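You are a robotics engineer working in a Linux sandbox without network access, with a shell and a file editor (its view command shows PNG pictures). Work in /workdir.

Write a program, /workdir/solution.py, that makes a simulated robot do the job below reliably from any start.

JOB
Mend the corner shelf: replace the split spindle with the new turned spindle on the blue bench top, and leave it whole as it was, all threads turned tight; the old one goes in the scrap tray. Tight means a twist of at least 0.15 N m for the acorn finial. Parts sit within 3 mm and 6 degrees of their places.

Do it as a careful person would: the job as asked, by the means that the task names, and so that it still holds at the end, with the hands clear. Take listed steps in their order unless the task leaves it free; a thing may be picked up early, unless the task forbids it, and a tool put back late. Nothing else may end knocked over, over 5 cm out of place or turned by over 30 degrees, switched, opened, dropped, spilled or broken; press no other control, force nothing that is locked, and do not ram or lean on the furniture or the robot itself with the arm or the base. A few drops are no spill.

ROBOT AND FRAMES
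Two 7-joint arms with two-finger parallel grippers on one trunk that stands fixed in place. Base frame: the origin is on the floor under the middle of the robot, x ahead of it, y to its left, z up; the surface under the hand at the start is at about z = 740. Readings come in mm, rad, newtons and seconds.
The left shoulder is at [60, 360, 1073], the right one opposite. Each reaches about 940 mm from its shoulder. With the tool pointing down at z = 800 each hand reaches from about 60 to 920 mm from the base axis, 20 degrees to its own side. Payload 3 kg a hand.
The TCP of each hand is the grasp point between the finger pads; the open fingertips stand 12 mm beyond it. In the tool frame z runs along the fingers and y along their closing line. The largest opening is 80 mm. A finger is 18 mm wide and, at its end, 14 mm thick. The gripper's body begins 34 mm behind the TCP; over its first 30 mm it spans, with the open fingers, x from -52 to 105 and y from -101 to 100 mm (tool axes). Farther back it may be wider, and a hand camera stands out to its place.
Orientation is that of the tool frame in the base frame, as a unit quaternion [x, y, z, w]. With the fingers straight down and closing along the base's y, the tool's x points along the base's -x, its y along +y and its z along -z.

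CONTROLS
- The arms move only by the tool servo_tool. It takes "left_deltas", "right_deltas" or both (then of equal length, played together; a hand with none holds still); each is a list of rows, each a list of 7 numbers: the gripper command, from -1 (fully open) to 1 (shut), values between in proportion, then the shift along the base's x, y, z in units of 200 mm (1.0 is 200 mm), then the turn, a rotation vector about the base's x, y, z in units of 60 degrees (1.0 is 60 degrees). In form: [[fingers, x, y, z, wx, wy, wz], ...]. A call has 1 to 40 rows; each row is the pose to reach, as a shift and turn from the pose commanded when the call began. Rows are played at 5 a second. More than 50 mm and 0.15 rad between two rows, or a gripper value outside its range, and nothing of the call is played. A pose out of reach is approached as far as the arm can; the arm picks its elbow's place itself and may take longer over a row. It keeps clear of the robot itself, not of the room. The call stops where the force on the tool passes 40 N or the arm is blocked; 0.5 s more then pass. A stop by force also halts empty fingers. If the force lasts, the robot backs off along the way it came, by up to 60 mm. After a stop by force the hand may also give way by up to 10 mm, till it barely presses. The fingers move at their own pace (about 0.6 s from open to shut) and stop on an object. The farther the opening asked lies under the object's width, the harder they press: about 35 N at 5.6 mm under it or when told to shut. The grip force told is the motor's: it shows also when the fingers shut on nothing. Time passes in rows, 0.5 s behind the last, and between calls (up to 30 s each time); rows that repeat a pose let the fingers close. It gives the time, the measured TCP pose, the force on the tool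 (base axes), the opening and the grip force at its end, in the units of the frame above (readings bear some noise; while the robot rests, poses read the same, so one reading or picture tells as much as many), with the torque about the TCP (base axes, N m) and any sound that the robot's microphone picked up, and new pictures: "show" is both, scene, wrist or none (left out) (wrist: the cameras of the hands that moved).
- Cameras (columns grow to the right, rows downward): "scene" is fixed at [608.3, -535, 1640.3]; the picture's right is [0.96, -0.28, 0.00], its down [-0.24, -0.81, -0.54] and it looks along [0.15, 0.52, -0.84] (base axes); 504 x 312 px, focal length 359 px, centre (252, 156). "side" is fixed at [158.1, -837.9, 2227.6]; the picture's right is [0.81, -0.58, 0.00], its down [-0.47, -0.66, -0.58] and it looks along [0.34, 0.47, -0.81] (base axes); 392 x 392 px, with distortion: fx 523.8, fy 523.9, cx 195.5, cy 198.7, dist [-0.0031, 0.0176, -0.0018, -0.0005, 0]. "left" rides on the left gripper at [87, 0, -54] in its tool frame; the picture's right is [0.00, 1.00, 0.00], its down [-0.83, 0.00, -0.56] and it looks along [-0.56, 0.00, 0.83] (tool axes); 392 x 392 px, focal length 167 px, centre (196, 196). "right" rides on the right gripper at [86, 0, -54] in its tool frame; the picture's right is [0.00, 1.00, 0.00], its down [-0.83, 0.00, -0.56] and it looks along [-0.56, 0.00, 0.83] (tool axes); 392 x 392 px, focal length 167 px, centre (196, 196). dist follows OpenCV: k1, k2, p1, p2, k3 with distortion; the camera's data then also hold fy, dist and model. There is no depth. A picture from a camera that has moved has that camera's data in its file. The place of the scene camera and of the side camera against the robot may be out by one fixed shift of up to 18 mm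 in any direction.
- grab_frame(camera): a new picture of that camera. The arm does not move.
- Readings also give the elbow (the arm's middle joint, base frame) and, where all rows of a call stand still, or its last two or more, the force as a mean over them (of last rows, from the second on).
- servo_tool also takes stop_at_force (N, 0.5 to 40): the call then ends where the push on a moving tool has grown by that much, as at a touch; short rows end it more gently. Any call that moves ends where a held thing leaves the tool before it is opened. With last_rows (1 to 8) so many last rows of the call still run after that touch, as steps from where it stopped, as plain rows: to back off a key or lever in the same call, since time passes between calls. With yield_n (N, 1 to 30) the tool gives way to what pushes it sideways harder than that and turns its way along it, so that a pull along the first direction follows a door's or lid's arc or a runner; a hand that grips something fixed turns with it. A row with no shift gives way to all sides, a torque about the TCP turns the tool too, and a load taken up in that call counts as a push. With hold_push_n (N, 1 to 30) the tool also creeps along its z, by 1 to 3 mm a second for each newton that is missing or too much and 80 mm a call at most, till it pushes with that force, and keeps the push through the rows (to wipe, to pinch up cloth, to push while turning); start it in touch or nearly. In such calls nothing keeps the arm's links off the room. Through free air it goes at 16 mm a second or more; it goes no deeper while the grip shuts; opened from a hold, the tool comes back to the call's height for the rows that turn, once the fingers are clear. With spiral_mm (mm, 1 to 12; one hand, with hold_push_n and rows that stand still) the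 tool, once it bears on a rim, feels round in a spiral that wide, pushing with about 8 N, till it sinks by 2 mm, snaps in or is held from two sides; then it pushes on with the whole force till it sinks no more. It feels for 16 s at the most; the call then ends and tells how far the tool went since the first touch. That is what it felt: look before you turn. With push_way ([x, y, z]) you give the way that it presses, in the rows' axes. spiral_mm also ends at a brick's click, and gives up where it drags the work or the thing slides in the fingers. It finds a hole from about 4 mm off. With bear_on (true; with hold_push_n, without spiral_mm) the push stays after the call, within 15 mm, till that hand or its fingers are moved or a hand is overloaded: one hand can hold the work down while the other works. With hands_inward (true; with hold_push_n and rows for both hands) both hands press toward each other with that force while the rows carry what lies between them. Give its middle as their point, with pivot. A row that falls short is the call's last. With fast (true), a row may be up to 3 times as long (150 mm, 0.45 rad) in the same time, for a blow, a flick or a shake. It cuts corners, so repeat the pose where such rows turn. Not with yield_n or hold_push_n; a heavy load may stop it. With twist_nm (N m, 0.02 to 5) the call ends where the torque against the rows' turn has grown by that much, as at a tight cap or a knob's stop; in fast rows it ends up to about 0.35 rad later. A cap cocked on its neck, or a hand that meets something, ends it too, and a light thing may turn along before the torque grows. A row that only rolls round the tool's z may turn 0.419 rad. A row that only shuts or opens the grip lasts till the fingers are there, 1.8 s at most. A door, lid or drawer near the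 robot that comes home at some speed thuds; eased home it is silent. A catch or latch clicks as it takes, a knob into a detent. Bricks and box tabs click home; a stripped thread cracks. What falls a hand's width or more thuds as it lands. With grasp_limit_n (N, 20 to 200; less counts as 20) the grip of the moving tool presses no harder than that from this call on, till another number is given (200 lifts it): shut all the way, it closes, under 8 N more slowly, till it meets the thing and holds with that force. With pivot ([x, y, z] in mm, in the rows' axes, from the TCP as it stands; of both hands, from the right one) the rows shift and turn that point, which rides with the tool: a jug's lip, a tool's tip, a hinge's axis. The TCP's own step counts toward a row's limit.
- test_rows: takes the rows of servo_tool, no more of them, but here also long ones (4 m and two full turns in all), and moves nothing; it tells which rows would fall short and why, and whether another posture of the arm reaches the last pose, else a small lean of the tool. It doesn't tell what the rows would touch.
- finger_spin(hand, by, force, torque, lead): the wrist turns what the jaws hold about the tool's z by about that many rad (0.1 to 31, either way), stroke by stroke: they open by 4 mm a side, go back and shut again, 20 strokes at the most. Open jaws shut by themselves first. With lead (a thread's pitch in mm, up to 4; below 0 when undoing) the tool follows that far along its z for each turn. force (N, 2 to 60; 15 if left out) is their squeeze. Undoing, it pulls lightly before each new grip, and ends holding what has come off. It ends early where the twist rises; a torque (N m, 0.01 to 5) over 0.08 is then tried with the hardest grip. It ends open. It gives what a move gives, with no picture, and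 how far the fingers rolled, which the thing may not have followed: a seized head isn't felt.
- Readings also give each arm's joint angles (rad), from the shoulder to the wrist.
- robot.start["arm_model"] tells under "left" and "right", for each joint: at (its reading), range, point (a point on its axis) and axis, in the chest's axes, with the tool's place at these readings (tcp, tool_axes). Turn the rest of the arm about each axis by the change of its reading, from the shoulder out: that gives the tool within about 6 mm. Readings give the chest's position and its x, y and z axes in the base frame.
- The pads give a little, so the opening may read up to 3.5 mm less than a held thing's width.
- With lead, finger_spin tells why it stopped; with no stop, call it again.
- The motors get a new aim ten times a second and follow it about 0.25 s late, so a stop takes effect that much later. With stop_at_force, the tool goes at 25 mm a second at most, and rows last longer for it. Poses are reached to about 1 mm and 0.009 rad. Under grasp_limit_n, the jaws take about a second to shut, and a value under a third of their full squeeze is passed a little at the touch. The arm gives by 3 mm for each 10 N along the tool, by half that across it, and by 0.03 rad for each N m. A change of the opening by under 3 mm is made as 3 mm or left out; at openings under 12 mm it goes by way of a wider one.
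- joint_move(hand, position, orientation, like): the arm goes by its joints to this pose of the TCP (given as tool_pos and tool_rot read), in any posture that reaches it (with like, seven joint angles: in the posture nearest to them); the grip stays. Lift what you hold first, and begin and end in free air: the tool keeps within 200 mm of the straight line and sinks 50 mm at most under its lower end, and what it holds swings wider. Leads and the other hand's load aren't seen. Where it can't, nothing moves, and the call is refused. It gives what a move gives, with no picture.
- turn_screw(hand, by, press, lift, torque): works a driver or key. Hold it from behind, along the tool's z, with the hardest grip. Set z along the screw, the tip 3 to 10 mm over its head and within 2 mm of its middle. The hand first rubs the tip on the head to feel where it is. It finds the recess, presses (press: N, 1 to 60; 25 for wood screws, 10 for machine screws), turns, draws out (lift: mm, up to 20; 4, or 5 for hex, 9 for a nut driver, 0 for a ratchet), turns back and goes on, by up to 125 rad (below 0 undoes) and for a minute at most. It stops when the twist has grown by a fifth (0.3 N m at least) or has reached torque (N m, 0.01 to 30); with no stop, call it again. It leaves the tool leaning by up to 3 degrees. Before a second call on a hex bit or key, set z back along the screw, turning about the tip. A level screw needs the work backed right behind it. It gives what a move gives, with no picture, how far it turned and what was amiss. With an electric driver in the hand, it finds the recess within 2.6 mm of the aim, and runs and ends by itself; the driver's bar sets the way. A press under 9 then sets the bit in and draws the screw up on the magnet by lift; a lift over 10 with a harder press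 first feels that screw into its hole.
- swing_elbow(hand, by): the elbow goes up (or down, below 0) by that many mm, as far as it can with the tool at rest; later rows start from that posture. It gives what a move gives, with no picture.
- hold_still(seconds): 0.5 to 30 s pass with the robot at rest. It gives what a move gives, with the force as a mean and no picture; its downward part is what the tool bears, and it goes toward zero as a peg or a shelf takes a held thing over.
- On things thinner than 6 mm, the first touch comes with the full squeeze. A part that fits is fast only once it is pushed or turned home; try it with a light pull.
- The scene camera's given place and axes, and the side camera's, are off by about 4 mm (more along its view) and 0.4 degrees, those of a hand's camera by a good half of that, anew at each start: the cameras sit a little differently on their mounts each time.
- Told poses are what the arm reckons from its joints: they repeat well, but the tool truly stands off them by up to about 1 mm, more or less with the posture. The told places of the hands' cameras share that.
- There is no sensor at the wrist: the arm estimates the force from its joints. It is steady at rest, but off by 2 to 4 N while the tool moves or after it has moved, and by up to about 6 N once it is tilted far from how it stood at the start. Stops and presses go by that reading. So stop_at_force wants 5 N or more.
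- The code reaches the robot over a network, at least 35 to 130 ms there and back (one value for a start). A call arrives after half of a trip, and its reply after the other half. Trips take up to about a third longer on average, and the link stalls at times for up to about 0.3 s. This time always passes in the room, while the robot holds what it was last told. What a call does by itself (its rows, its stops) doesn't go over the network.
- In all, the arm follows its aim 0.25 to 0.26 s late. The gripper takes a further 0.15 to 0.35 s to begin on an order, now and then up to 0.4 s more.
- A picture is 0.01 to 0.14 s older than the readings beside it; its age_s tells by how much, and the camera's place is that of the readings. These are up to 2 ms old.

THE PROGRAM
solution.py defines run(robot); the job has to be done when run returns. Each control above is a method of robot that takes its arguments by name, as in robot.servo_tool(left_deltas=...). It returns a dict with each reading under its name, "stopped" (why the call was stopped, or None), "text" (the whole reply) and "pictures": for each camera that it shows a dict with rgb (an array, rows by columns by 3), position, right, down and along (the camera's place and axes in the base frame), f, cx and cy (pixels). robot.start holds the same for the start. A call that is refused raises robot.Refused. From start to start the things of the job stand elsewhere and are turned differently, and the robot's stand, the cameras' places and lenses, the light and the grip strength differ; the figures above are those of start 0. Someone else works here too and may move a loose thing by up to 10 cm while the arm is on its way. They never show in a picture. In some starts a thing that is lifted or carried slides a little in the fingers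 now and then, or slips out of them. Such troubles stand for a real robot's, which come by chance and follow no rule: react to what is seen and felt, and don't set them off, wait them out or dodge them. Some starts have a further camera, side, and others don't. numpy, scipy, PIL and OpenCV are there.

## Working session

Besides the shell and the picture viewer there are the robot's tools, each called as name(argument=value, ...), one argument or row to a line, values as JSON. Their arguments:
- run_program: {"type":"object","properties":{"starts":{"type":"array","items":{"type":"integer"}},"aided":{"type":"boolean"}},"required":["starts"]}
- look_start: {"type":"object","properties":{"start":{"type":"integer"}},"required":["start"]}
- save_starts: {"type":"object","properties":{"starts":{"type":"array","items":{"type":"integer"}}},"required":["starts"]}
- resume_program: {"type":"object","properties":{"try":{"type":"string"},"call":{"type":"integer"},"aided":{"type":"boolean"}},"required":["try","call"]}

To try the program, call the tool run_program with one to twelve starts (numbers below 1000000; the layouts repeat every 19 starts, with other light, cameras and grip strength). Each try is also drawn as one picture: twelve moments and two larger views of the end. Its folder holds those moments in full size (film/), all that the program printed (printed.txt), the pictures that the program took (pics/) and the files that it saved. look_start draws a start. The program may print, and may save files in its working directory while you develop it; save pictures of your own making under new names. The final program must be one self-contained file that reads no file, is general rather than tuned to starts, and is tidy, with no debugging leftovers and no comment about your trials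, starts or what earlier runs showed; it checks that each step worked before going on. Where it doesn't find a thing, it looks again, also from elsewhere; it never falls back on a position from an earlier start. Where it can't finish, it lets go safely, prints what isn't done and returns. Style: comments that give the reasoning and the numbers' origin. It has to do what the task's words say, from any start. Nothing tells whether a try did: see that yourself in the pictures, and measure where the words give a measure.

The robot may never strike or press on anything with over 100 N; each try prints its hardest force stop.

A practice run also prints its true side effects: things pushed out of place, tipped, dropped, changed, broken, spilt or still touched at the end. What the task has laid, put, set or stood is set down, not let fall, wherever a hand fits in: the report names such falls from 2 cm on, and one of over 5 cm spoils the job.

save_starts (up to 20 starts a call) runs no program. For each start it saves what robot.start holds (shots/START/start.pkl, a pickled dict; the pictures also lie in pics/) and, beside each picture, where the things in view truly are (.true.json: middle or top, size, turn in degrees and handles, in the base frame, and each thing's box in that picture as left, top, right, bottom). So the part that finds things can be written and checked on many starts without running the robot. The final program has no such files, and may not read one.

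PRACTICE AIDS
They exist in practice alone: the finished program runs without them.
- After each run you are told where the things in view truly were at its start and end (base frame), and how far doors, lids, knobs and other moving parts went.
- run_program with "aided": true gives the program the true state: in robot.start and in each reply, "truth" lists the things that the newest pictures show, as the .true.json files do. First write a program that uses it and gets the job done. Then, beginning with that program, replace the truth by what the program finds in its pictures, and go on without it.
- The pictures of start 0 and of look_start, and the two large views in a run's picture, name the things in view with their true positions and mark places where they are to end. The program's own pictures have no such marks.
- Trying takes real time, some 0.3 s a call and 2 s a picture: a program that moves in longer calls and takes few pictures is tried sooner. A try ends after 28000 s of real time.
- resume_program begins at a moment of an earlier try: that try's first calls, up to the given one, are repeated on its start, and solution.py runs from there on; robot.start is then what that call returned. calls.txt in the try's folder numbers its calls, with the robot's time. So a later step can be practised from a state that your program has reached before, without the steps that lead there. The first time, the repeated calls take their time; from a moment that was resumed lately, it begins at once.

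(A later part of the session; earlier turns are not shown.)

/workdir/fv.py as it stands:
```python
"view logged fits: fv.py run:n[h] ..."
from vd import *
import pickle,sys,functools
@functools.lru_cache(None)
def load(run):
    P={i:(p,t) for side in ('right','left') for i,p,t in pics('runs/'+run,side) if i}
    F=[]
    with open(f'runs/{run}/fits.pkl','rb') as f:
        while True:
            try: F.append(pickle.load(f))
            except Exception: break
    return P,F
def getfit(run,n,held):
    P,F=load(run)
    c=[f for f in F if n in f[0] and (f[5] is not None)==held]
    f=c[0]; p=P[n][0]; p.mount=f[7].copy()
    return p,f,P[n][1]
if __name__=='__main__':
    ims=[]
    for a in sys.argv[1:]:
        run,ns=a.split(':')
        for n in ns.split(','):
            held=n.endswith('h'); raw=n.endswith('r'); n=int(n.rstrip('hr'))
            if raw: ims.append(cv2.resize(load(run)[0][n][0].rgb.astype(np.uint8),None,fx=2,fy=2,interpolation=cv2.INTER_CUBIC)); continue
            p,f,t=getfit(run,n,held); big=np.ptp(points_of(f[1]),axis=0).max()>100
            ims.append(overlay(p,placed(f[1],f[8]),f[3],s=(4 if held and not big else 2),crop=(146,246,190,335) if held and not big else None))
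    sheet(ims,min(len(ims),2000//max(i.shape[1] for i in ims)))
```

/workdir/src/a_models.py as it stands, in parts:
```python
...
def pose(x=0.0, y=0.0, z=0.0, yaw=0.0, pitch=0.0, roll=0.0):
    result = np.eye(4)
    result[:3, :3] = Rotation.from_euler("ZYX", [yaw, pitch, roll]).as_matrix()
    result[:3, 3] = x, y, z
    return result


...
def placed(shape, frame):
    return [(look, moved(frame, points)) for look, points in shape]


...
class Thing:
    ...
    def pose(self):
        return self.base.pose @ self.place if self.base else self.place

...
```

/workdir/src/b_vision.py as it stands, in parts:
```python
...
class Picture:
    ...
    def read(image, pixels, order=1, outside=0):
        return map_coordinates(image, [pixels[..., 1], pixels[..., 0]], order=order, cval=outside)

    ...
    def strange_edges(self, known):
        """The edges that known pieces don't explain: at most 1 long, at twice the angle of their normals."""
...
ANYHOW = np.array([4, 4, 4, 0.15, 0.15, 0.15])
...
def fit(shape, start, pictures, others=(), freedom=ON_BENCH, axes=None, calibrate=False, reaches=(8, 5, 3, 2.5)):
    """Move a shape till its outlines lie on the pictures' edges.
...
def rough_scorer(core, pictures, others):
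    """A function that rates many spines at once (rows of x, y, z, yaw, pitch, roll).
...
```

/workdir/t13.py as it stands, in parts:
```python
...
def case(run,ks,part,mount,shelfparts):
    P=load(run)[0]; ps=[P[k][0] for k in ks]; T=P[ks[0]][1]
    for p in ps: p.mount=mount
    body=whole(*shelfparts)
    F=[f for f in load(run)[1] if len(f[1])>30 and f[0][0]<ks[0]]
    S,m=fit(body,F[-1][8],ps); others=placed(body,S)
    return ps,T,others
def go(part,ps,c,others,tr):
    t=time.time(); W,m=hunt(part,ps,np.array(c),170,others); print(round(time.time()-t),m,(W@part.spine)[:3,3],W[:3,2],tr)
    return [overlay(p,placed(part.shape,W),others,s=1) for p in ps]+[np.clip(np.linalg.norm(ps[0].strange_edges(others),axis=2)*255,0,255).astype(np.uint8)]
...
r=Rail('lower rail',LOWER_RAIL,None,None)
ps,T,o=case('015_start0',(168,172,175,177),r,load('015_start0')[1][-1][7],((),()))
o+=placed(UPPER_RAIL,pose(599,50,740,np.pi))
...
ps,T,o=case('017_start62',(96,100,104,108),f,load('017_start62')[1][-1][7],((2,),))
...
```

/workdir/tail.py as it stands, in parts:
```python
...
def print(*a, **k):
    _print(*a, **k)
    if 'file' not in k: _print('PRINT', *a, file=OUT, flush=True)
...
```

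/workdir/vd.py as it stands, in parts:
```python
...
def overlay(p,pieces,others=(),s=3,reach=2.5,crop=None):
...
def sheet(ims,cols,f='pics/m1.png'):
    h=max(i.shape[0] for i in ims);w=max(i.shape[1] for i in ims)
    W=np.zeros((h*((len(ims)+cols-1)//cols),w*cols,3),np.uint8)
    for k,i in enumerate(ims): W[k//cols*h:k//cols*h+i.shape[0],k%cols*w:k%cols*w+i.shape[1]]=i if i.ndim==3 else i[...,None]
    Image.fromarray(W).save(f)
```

```bash
cd /workdir; python - <<'E'
exec(open('t13.py').read().split("ims=go")[0])
T0=pose(723,-209,772,np.radians(108),0,np.pi/2)
ims=[]
for roll in (0,np.pi):
    s=T0@pose(yaw=np.pi,roll=roll)@inv(r.spine)
    W,m=mend.fit(r.shape,s,ps,o,ANYHOW,s@r.spine,reaches=(4,3,3,2.5))
    if not ims or m>mm: ims=[overlay(p,placed(r.shape,W),o,s=2)[:560,:640] for p in ps[:3]]; mm=m
ims+=[cv2.resize(np.clip(np.linalg.norm(p.strange_edges(o),axis=2)*255,0,255).astype(np.uint8),None,fx=2,fy=2)[:560,:640] for p in ps[:3]]
rate=rough_scorer(r.core,ps,o)
for b in (2,1,.5): print(rate(np.array([[723,-209,772,np.radians(108),0,np.pi/2],[735,-210,748,np.radians(108),0,np.pi/2]]),b))
sheet(ims,3)
E
```

```text
    0.31 [ 713.68 -215.01  773.7 ] [-0.31  0.95  0.01] [ 0.85  0.28 -0.45]
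    0.29 [ 732.81 -209.89  769.15] [-0.31  0.95  0.01] [-0.93 -0.31  0.2 ]
[0.58 0.6 ]
[0.56 0.66]
[0.49 0.7 ]
```

View /workdir/pics/m1.png

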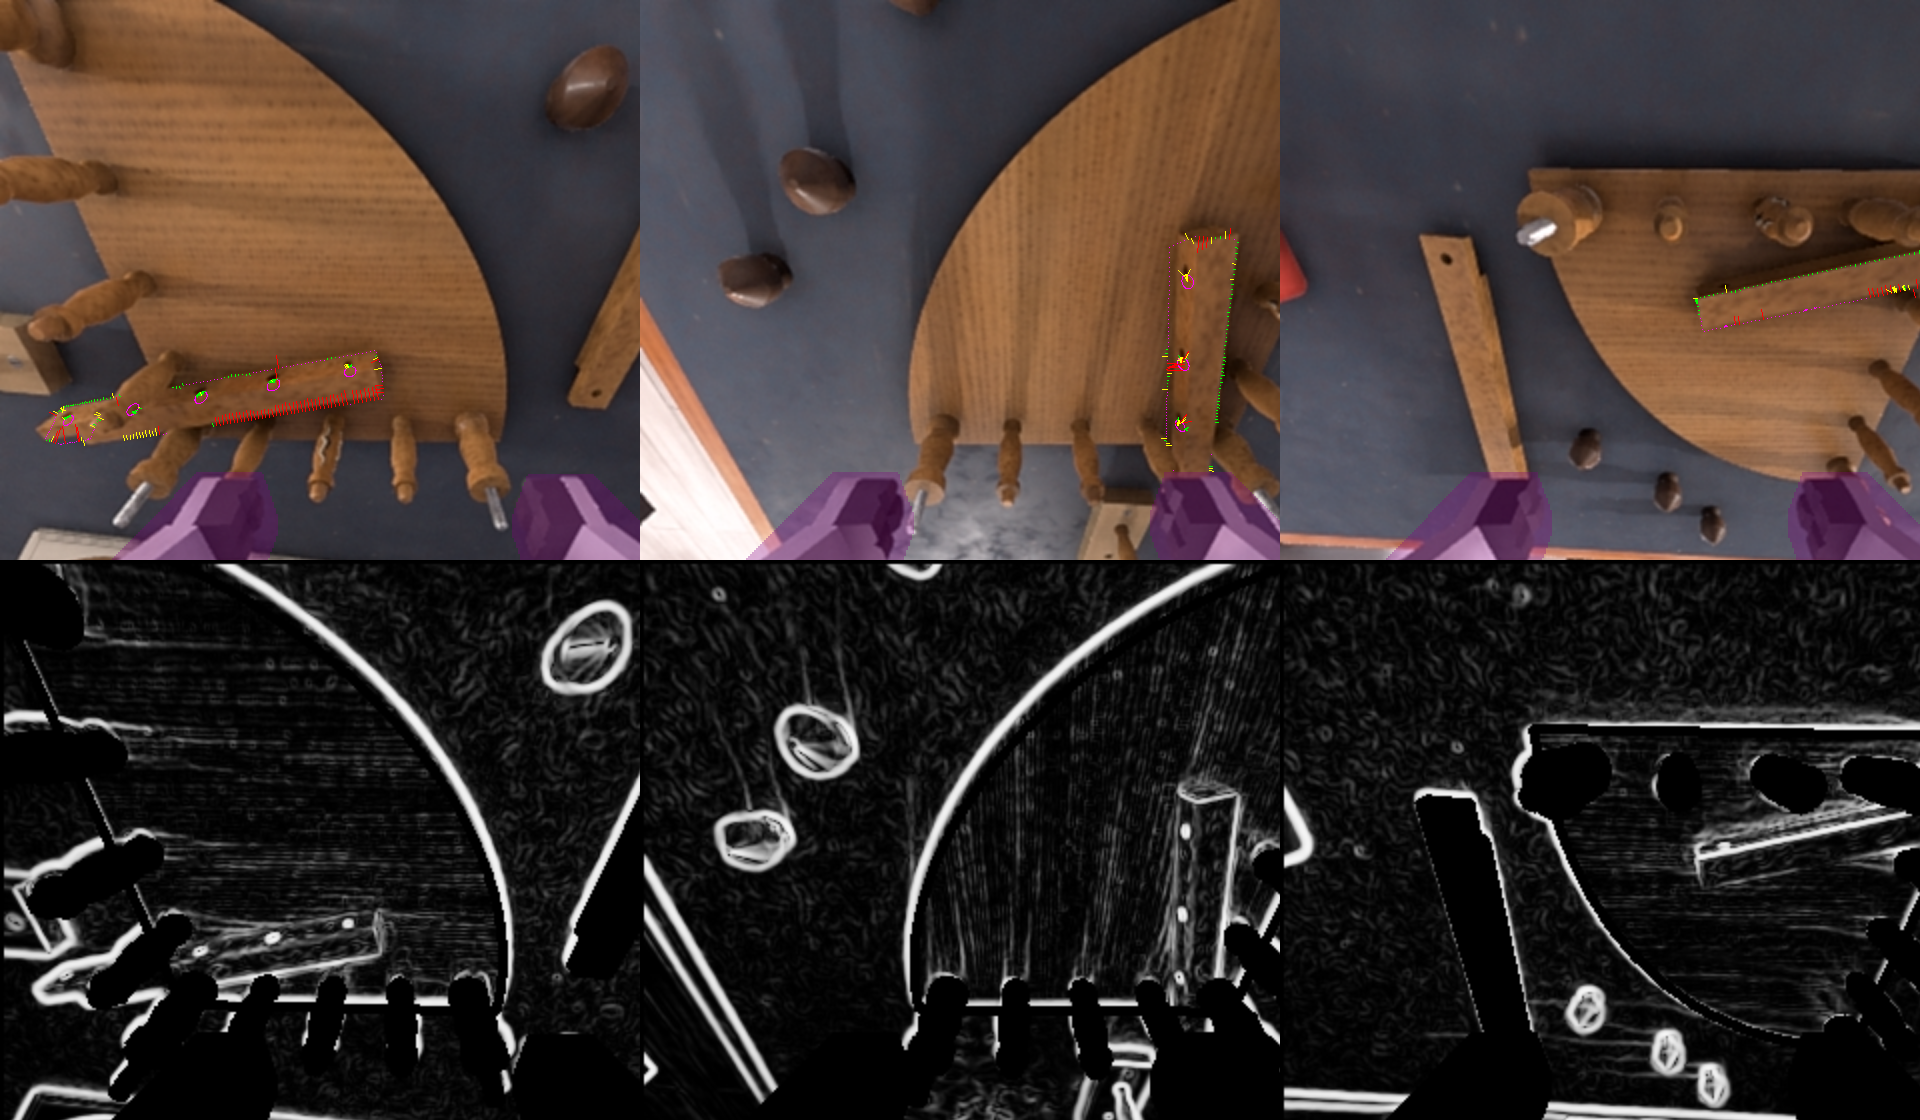

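```bash
cd /workdir; sed -i "s/load('015_start0')\[1\]\[-1\]\[7\]/[f for f in load('015_start0')[1] if f[0][0]<161][-1][7]/; s/S,m=fit(body,F\[-1\]\[8\],ps);/S,m=fit(body,F[-1][8],ps); print(mount,m,S[:3,3]);/" t13.py; cat > t14.py <<'E'
exec(open('t13.py').read().split("ims=go")[0])
T0=pose(723,-209,772,np.radians(108),0,np.pi/2)
ims=[]
for roll in (0,np.pi):
    s=T0@pose(yaw=np.pi,roll=roll)@inv(r.spine)
    W,m=mend.fit(r.shape,s,ps,o,ANYHOW,s@r.spine,reaches=(4,3,3,2.5))
    if not ims or m>mm: ims=[overlay(p,placed(r.shape,W),o,s=2)[160:560,:640] for p in ps[:3]]; mm=m
ims+=[cv2.resize(np.clip(np.linalg.norm(p.strange_edges(o),axis=2)*255,0,255).astype(np.uint8),None,fx=2,fy=2)[160:560,:640] for p in ps[:3]]
sheet(ims,3)
go(r,ps,(700,-180),o,0)
E
python t14.py
```

```text
[-1.36 -3.11  2.74 -0.   -0.    0.01] 0.3955504189540595 [ 754.1  -227.65  740.  ]
    0.45 [ 717.33 -214.86  770.67] [-0.3   0.95 -0.01] [ 0.95  0.3  -0.01]
    0.37 [ 732.4  -206.45  773.27] [-0.31  0.95  0.01] [-0.95 -0.32  0.01]
    0.22 [ 727.26 -219.59  758.04] [ 0.29 -0.96  0.03] [ 0.9   0.27 -0.33]
    0.2 [ 743.54 -208.42  748.5 ] [ 0.28 -0.96  0.04] [-0.88 -0.24  0.41]
    0.22 [ 729.37 -222.79  754.08] [-0.25  0.96 -0.07] [ 0.95  0.24 -0.2 ]
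    0.27 [ 744.32 -212.26  749.07] [-0.29  0.96 -0.04] [-0.91 -0.27  0.33]
    0.22 [ 724.91 -212.61  757.11] [ 0.3  -0.95  0.01] [ 0.9   0.28 -0.33]
    0.21 [ 740.38 -200.2   748.99] [ 0.29 -0.96  0.05] [-0.93 -0.27  0.27]
    0.28 [ 723.68 -215.67  756.85] [-0.27  0.96 -0.06] [ 0.96  0.26 -0.04]
    0.28 [ 743.43 -210.95  749.48] [-0.29  0.96 -0.04] [-0.9  -0.26  0.35]
    0.41 [ 729.3  -189.41  738.01] [ 0.28 -0.96  0.07] [0.07 0.1  0.99]
    0.09 [ 729.24 -184.53  757.09] [ 0.3  -0.95  0.01] [-0.07 -0.04 -1.  ]
    0.17 [ 729.55 -193.29  742.56] [-0.3   0.96 -0.01] [0.07 0.03 1.  ]
    0.11 [ 733.98 -194.91  755.78] [-0.28  0.96 -0.07] [-0.17 -0.13 -0.98]
10 0.4067796610169492 [ 730.49 -190.46  747.09] [0.07 0.1  0.99] 0
```

View /workdir/pics/m1.png

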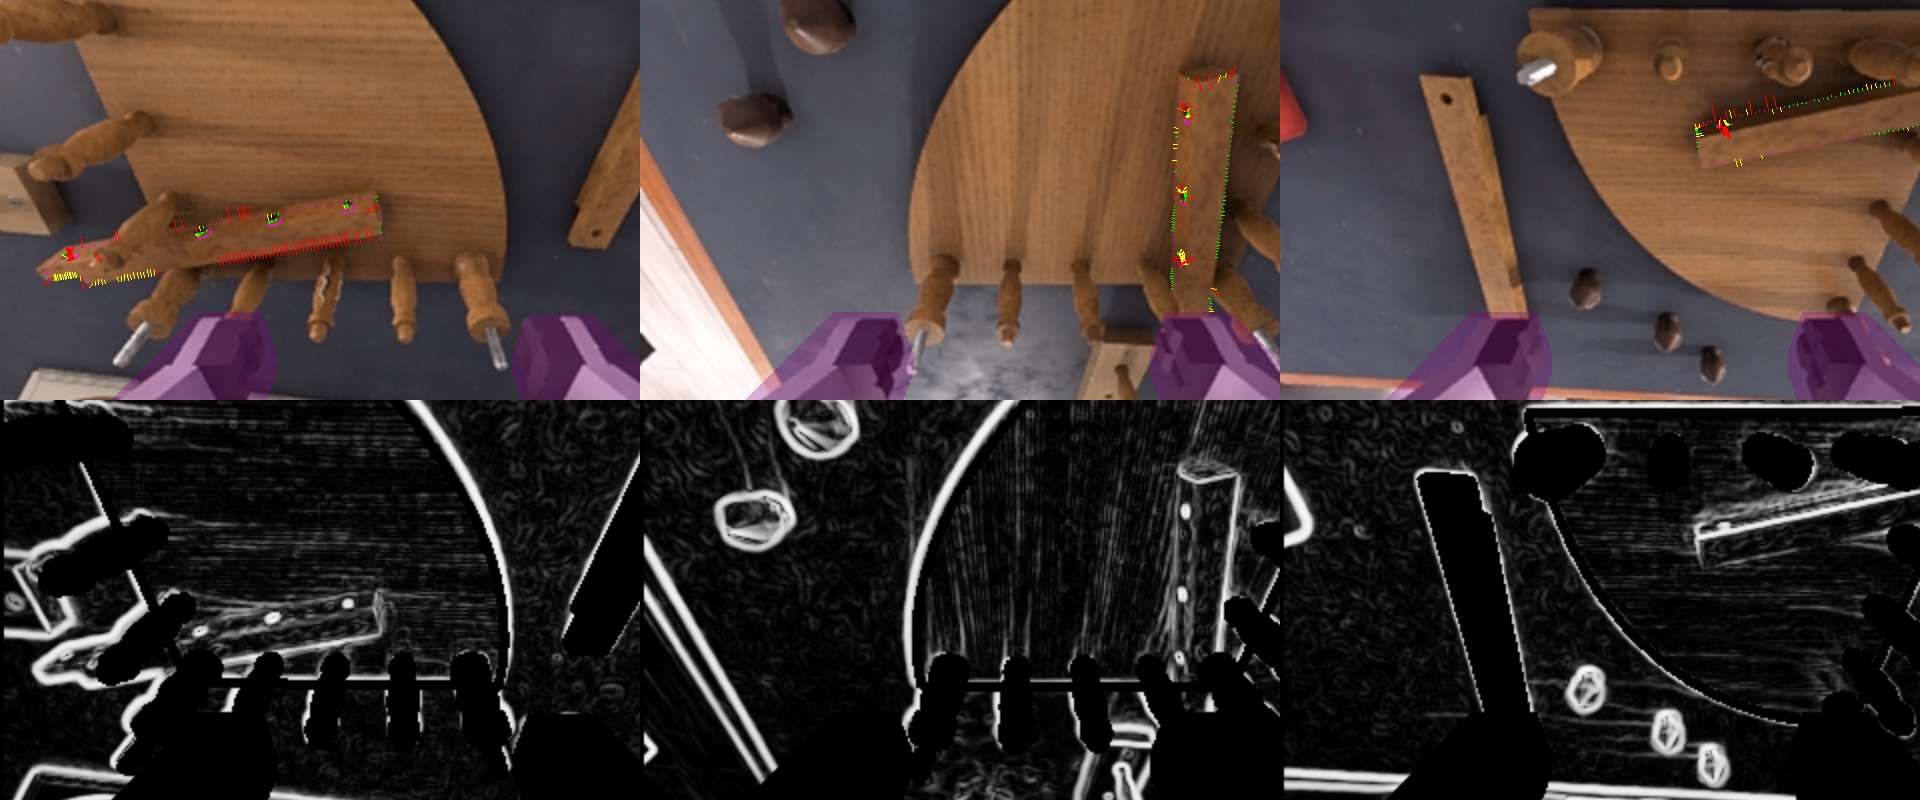

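```bash
cd /workdir; for d in runs/016* runs/017*; do echo $d $(stat -c %y $d/film.png | cut -c12-19) $(grep STEP $d/out.txt | tail -1 | cut -c1-28); done; grep -h "" runs/017_start54/out.txt | grep STEP | cut -c1-26 | tr '\n' ' '; python - <<'E'
from fv import *
P=load('015_start0')[0]; print([t for t in P[175][1] if 'lower' in t['name']])
E
```

```text
runs/016_start1 00:00:00 STEP 16 call 321 real 338: c
runs/017_start40 00:00:00 STEP 16 call 362 real 743: c
runs/017_start41 00:00:00 STEP 9 call 184 real 339: cl
runs/017_start42 00:00:00 STEP 7 call 123 real 272: ta
runs/017_start44 00:00:00 STEP 16 call 321 real 701: c
runs/017_start45 00:00:00 STEP 6 call 109 real 253: ta
runs/017_start48 00:00:00 STEP 9 call 172 real 332: cl
runs/017_start51 00:00:00 STEP 2 call 3 real 3: clear
runs/017_start52 00:00:00 STEP 9 call 194 real 360: cl
runs/017_start53 00:00:00 STEP 9 call 188 real 349: cl
runs/017_start54 00:00:00 STEP 16 call 328 real 668: c
runs/017_start55 00:00:00 STEP 16 call 370 real 748: c
runs/017_start62 00:00:00 STEP 4 call 68 real 118: tak
STEP 1 call 0 real 0: find STEP 2 call 15 real 21: te STEP 3 call 28 real 33: ta STEP 4 call 56 real 105: t STEP 5 call 84 real 177: t STEP 6 call 111 real 254:  STEP 7 call 126 real 278:  STEP 8 call 143 real 301:  STEP 9 call 169 real 325:  STEP 10 call 191 real 343: STEP 11 call 212 real 371: STEP 12 call 235 real 405: STEP 13 call 265 real 485: STEP 14 call 296 real 579: STEP 15 call 328 real 668: STEP 16 call 328 real 668: [{'name': 'lower gallery rail', 'centre': [723.0, -209.0, 772.0], 'size': [225.0, 24.0, 18.0], 'yaw': 108.0, 'tilt': 90, 'foot_top_z': [760.0, 784.0]}]
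```

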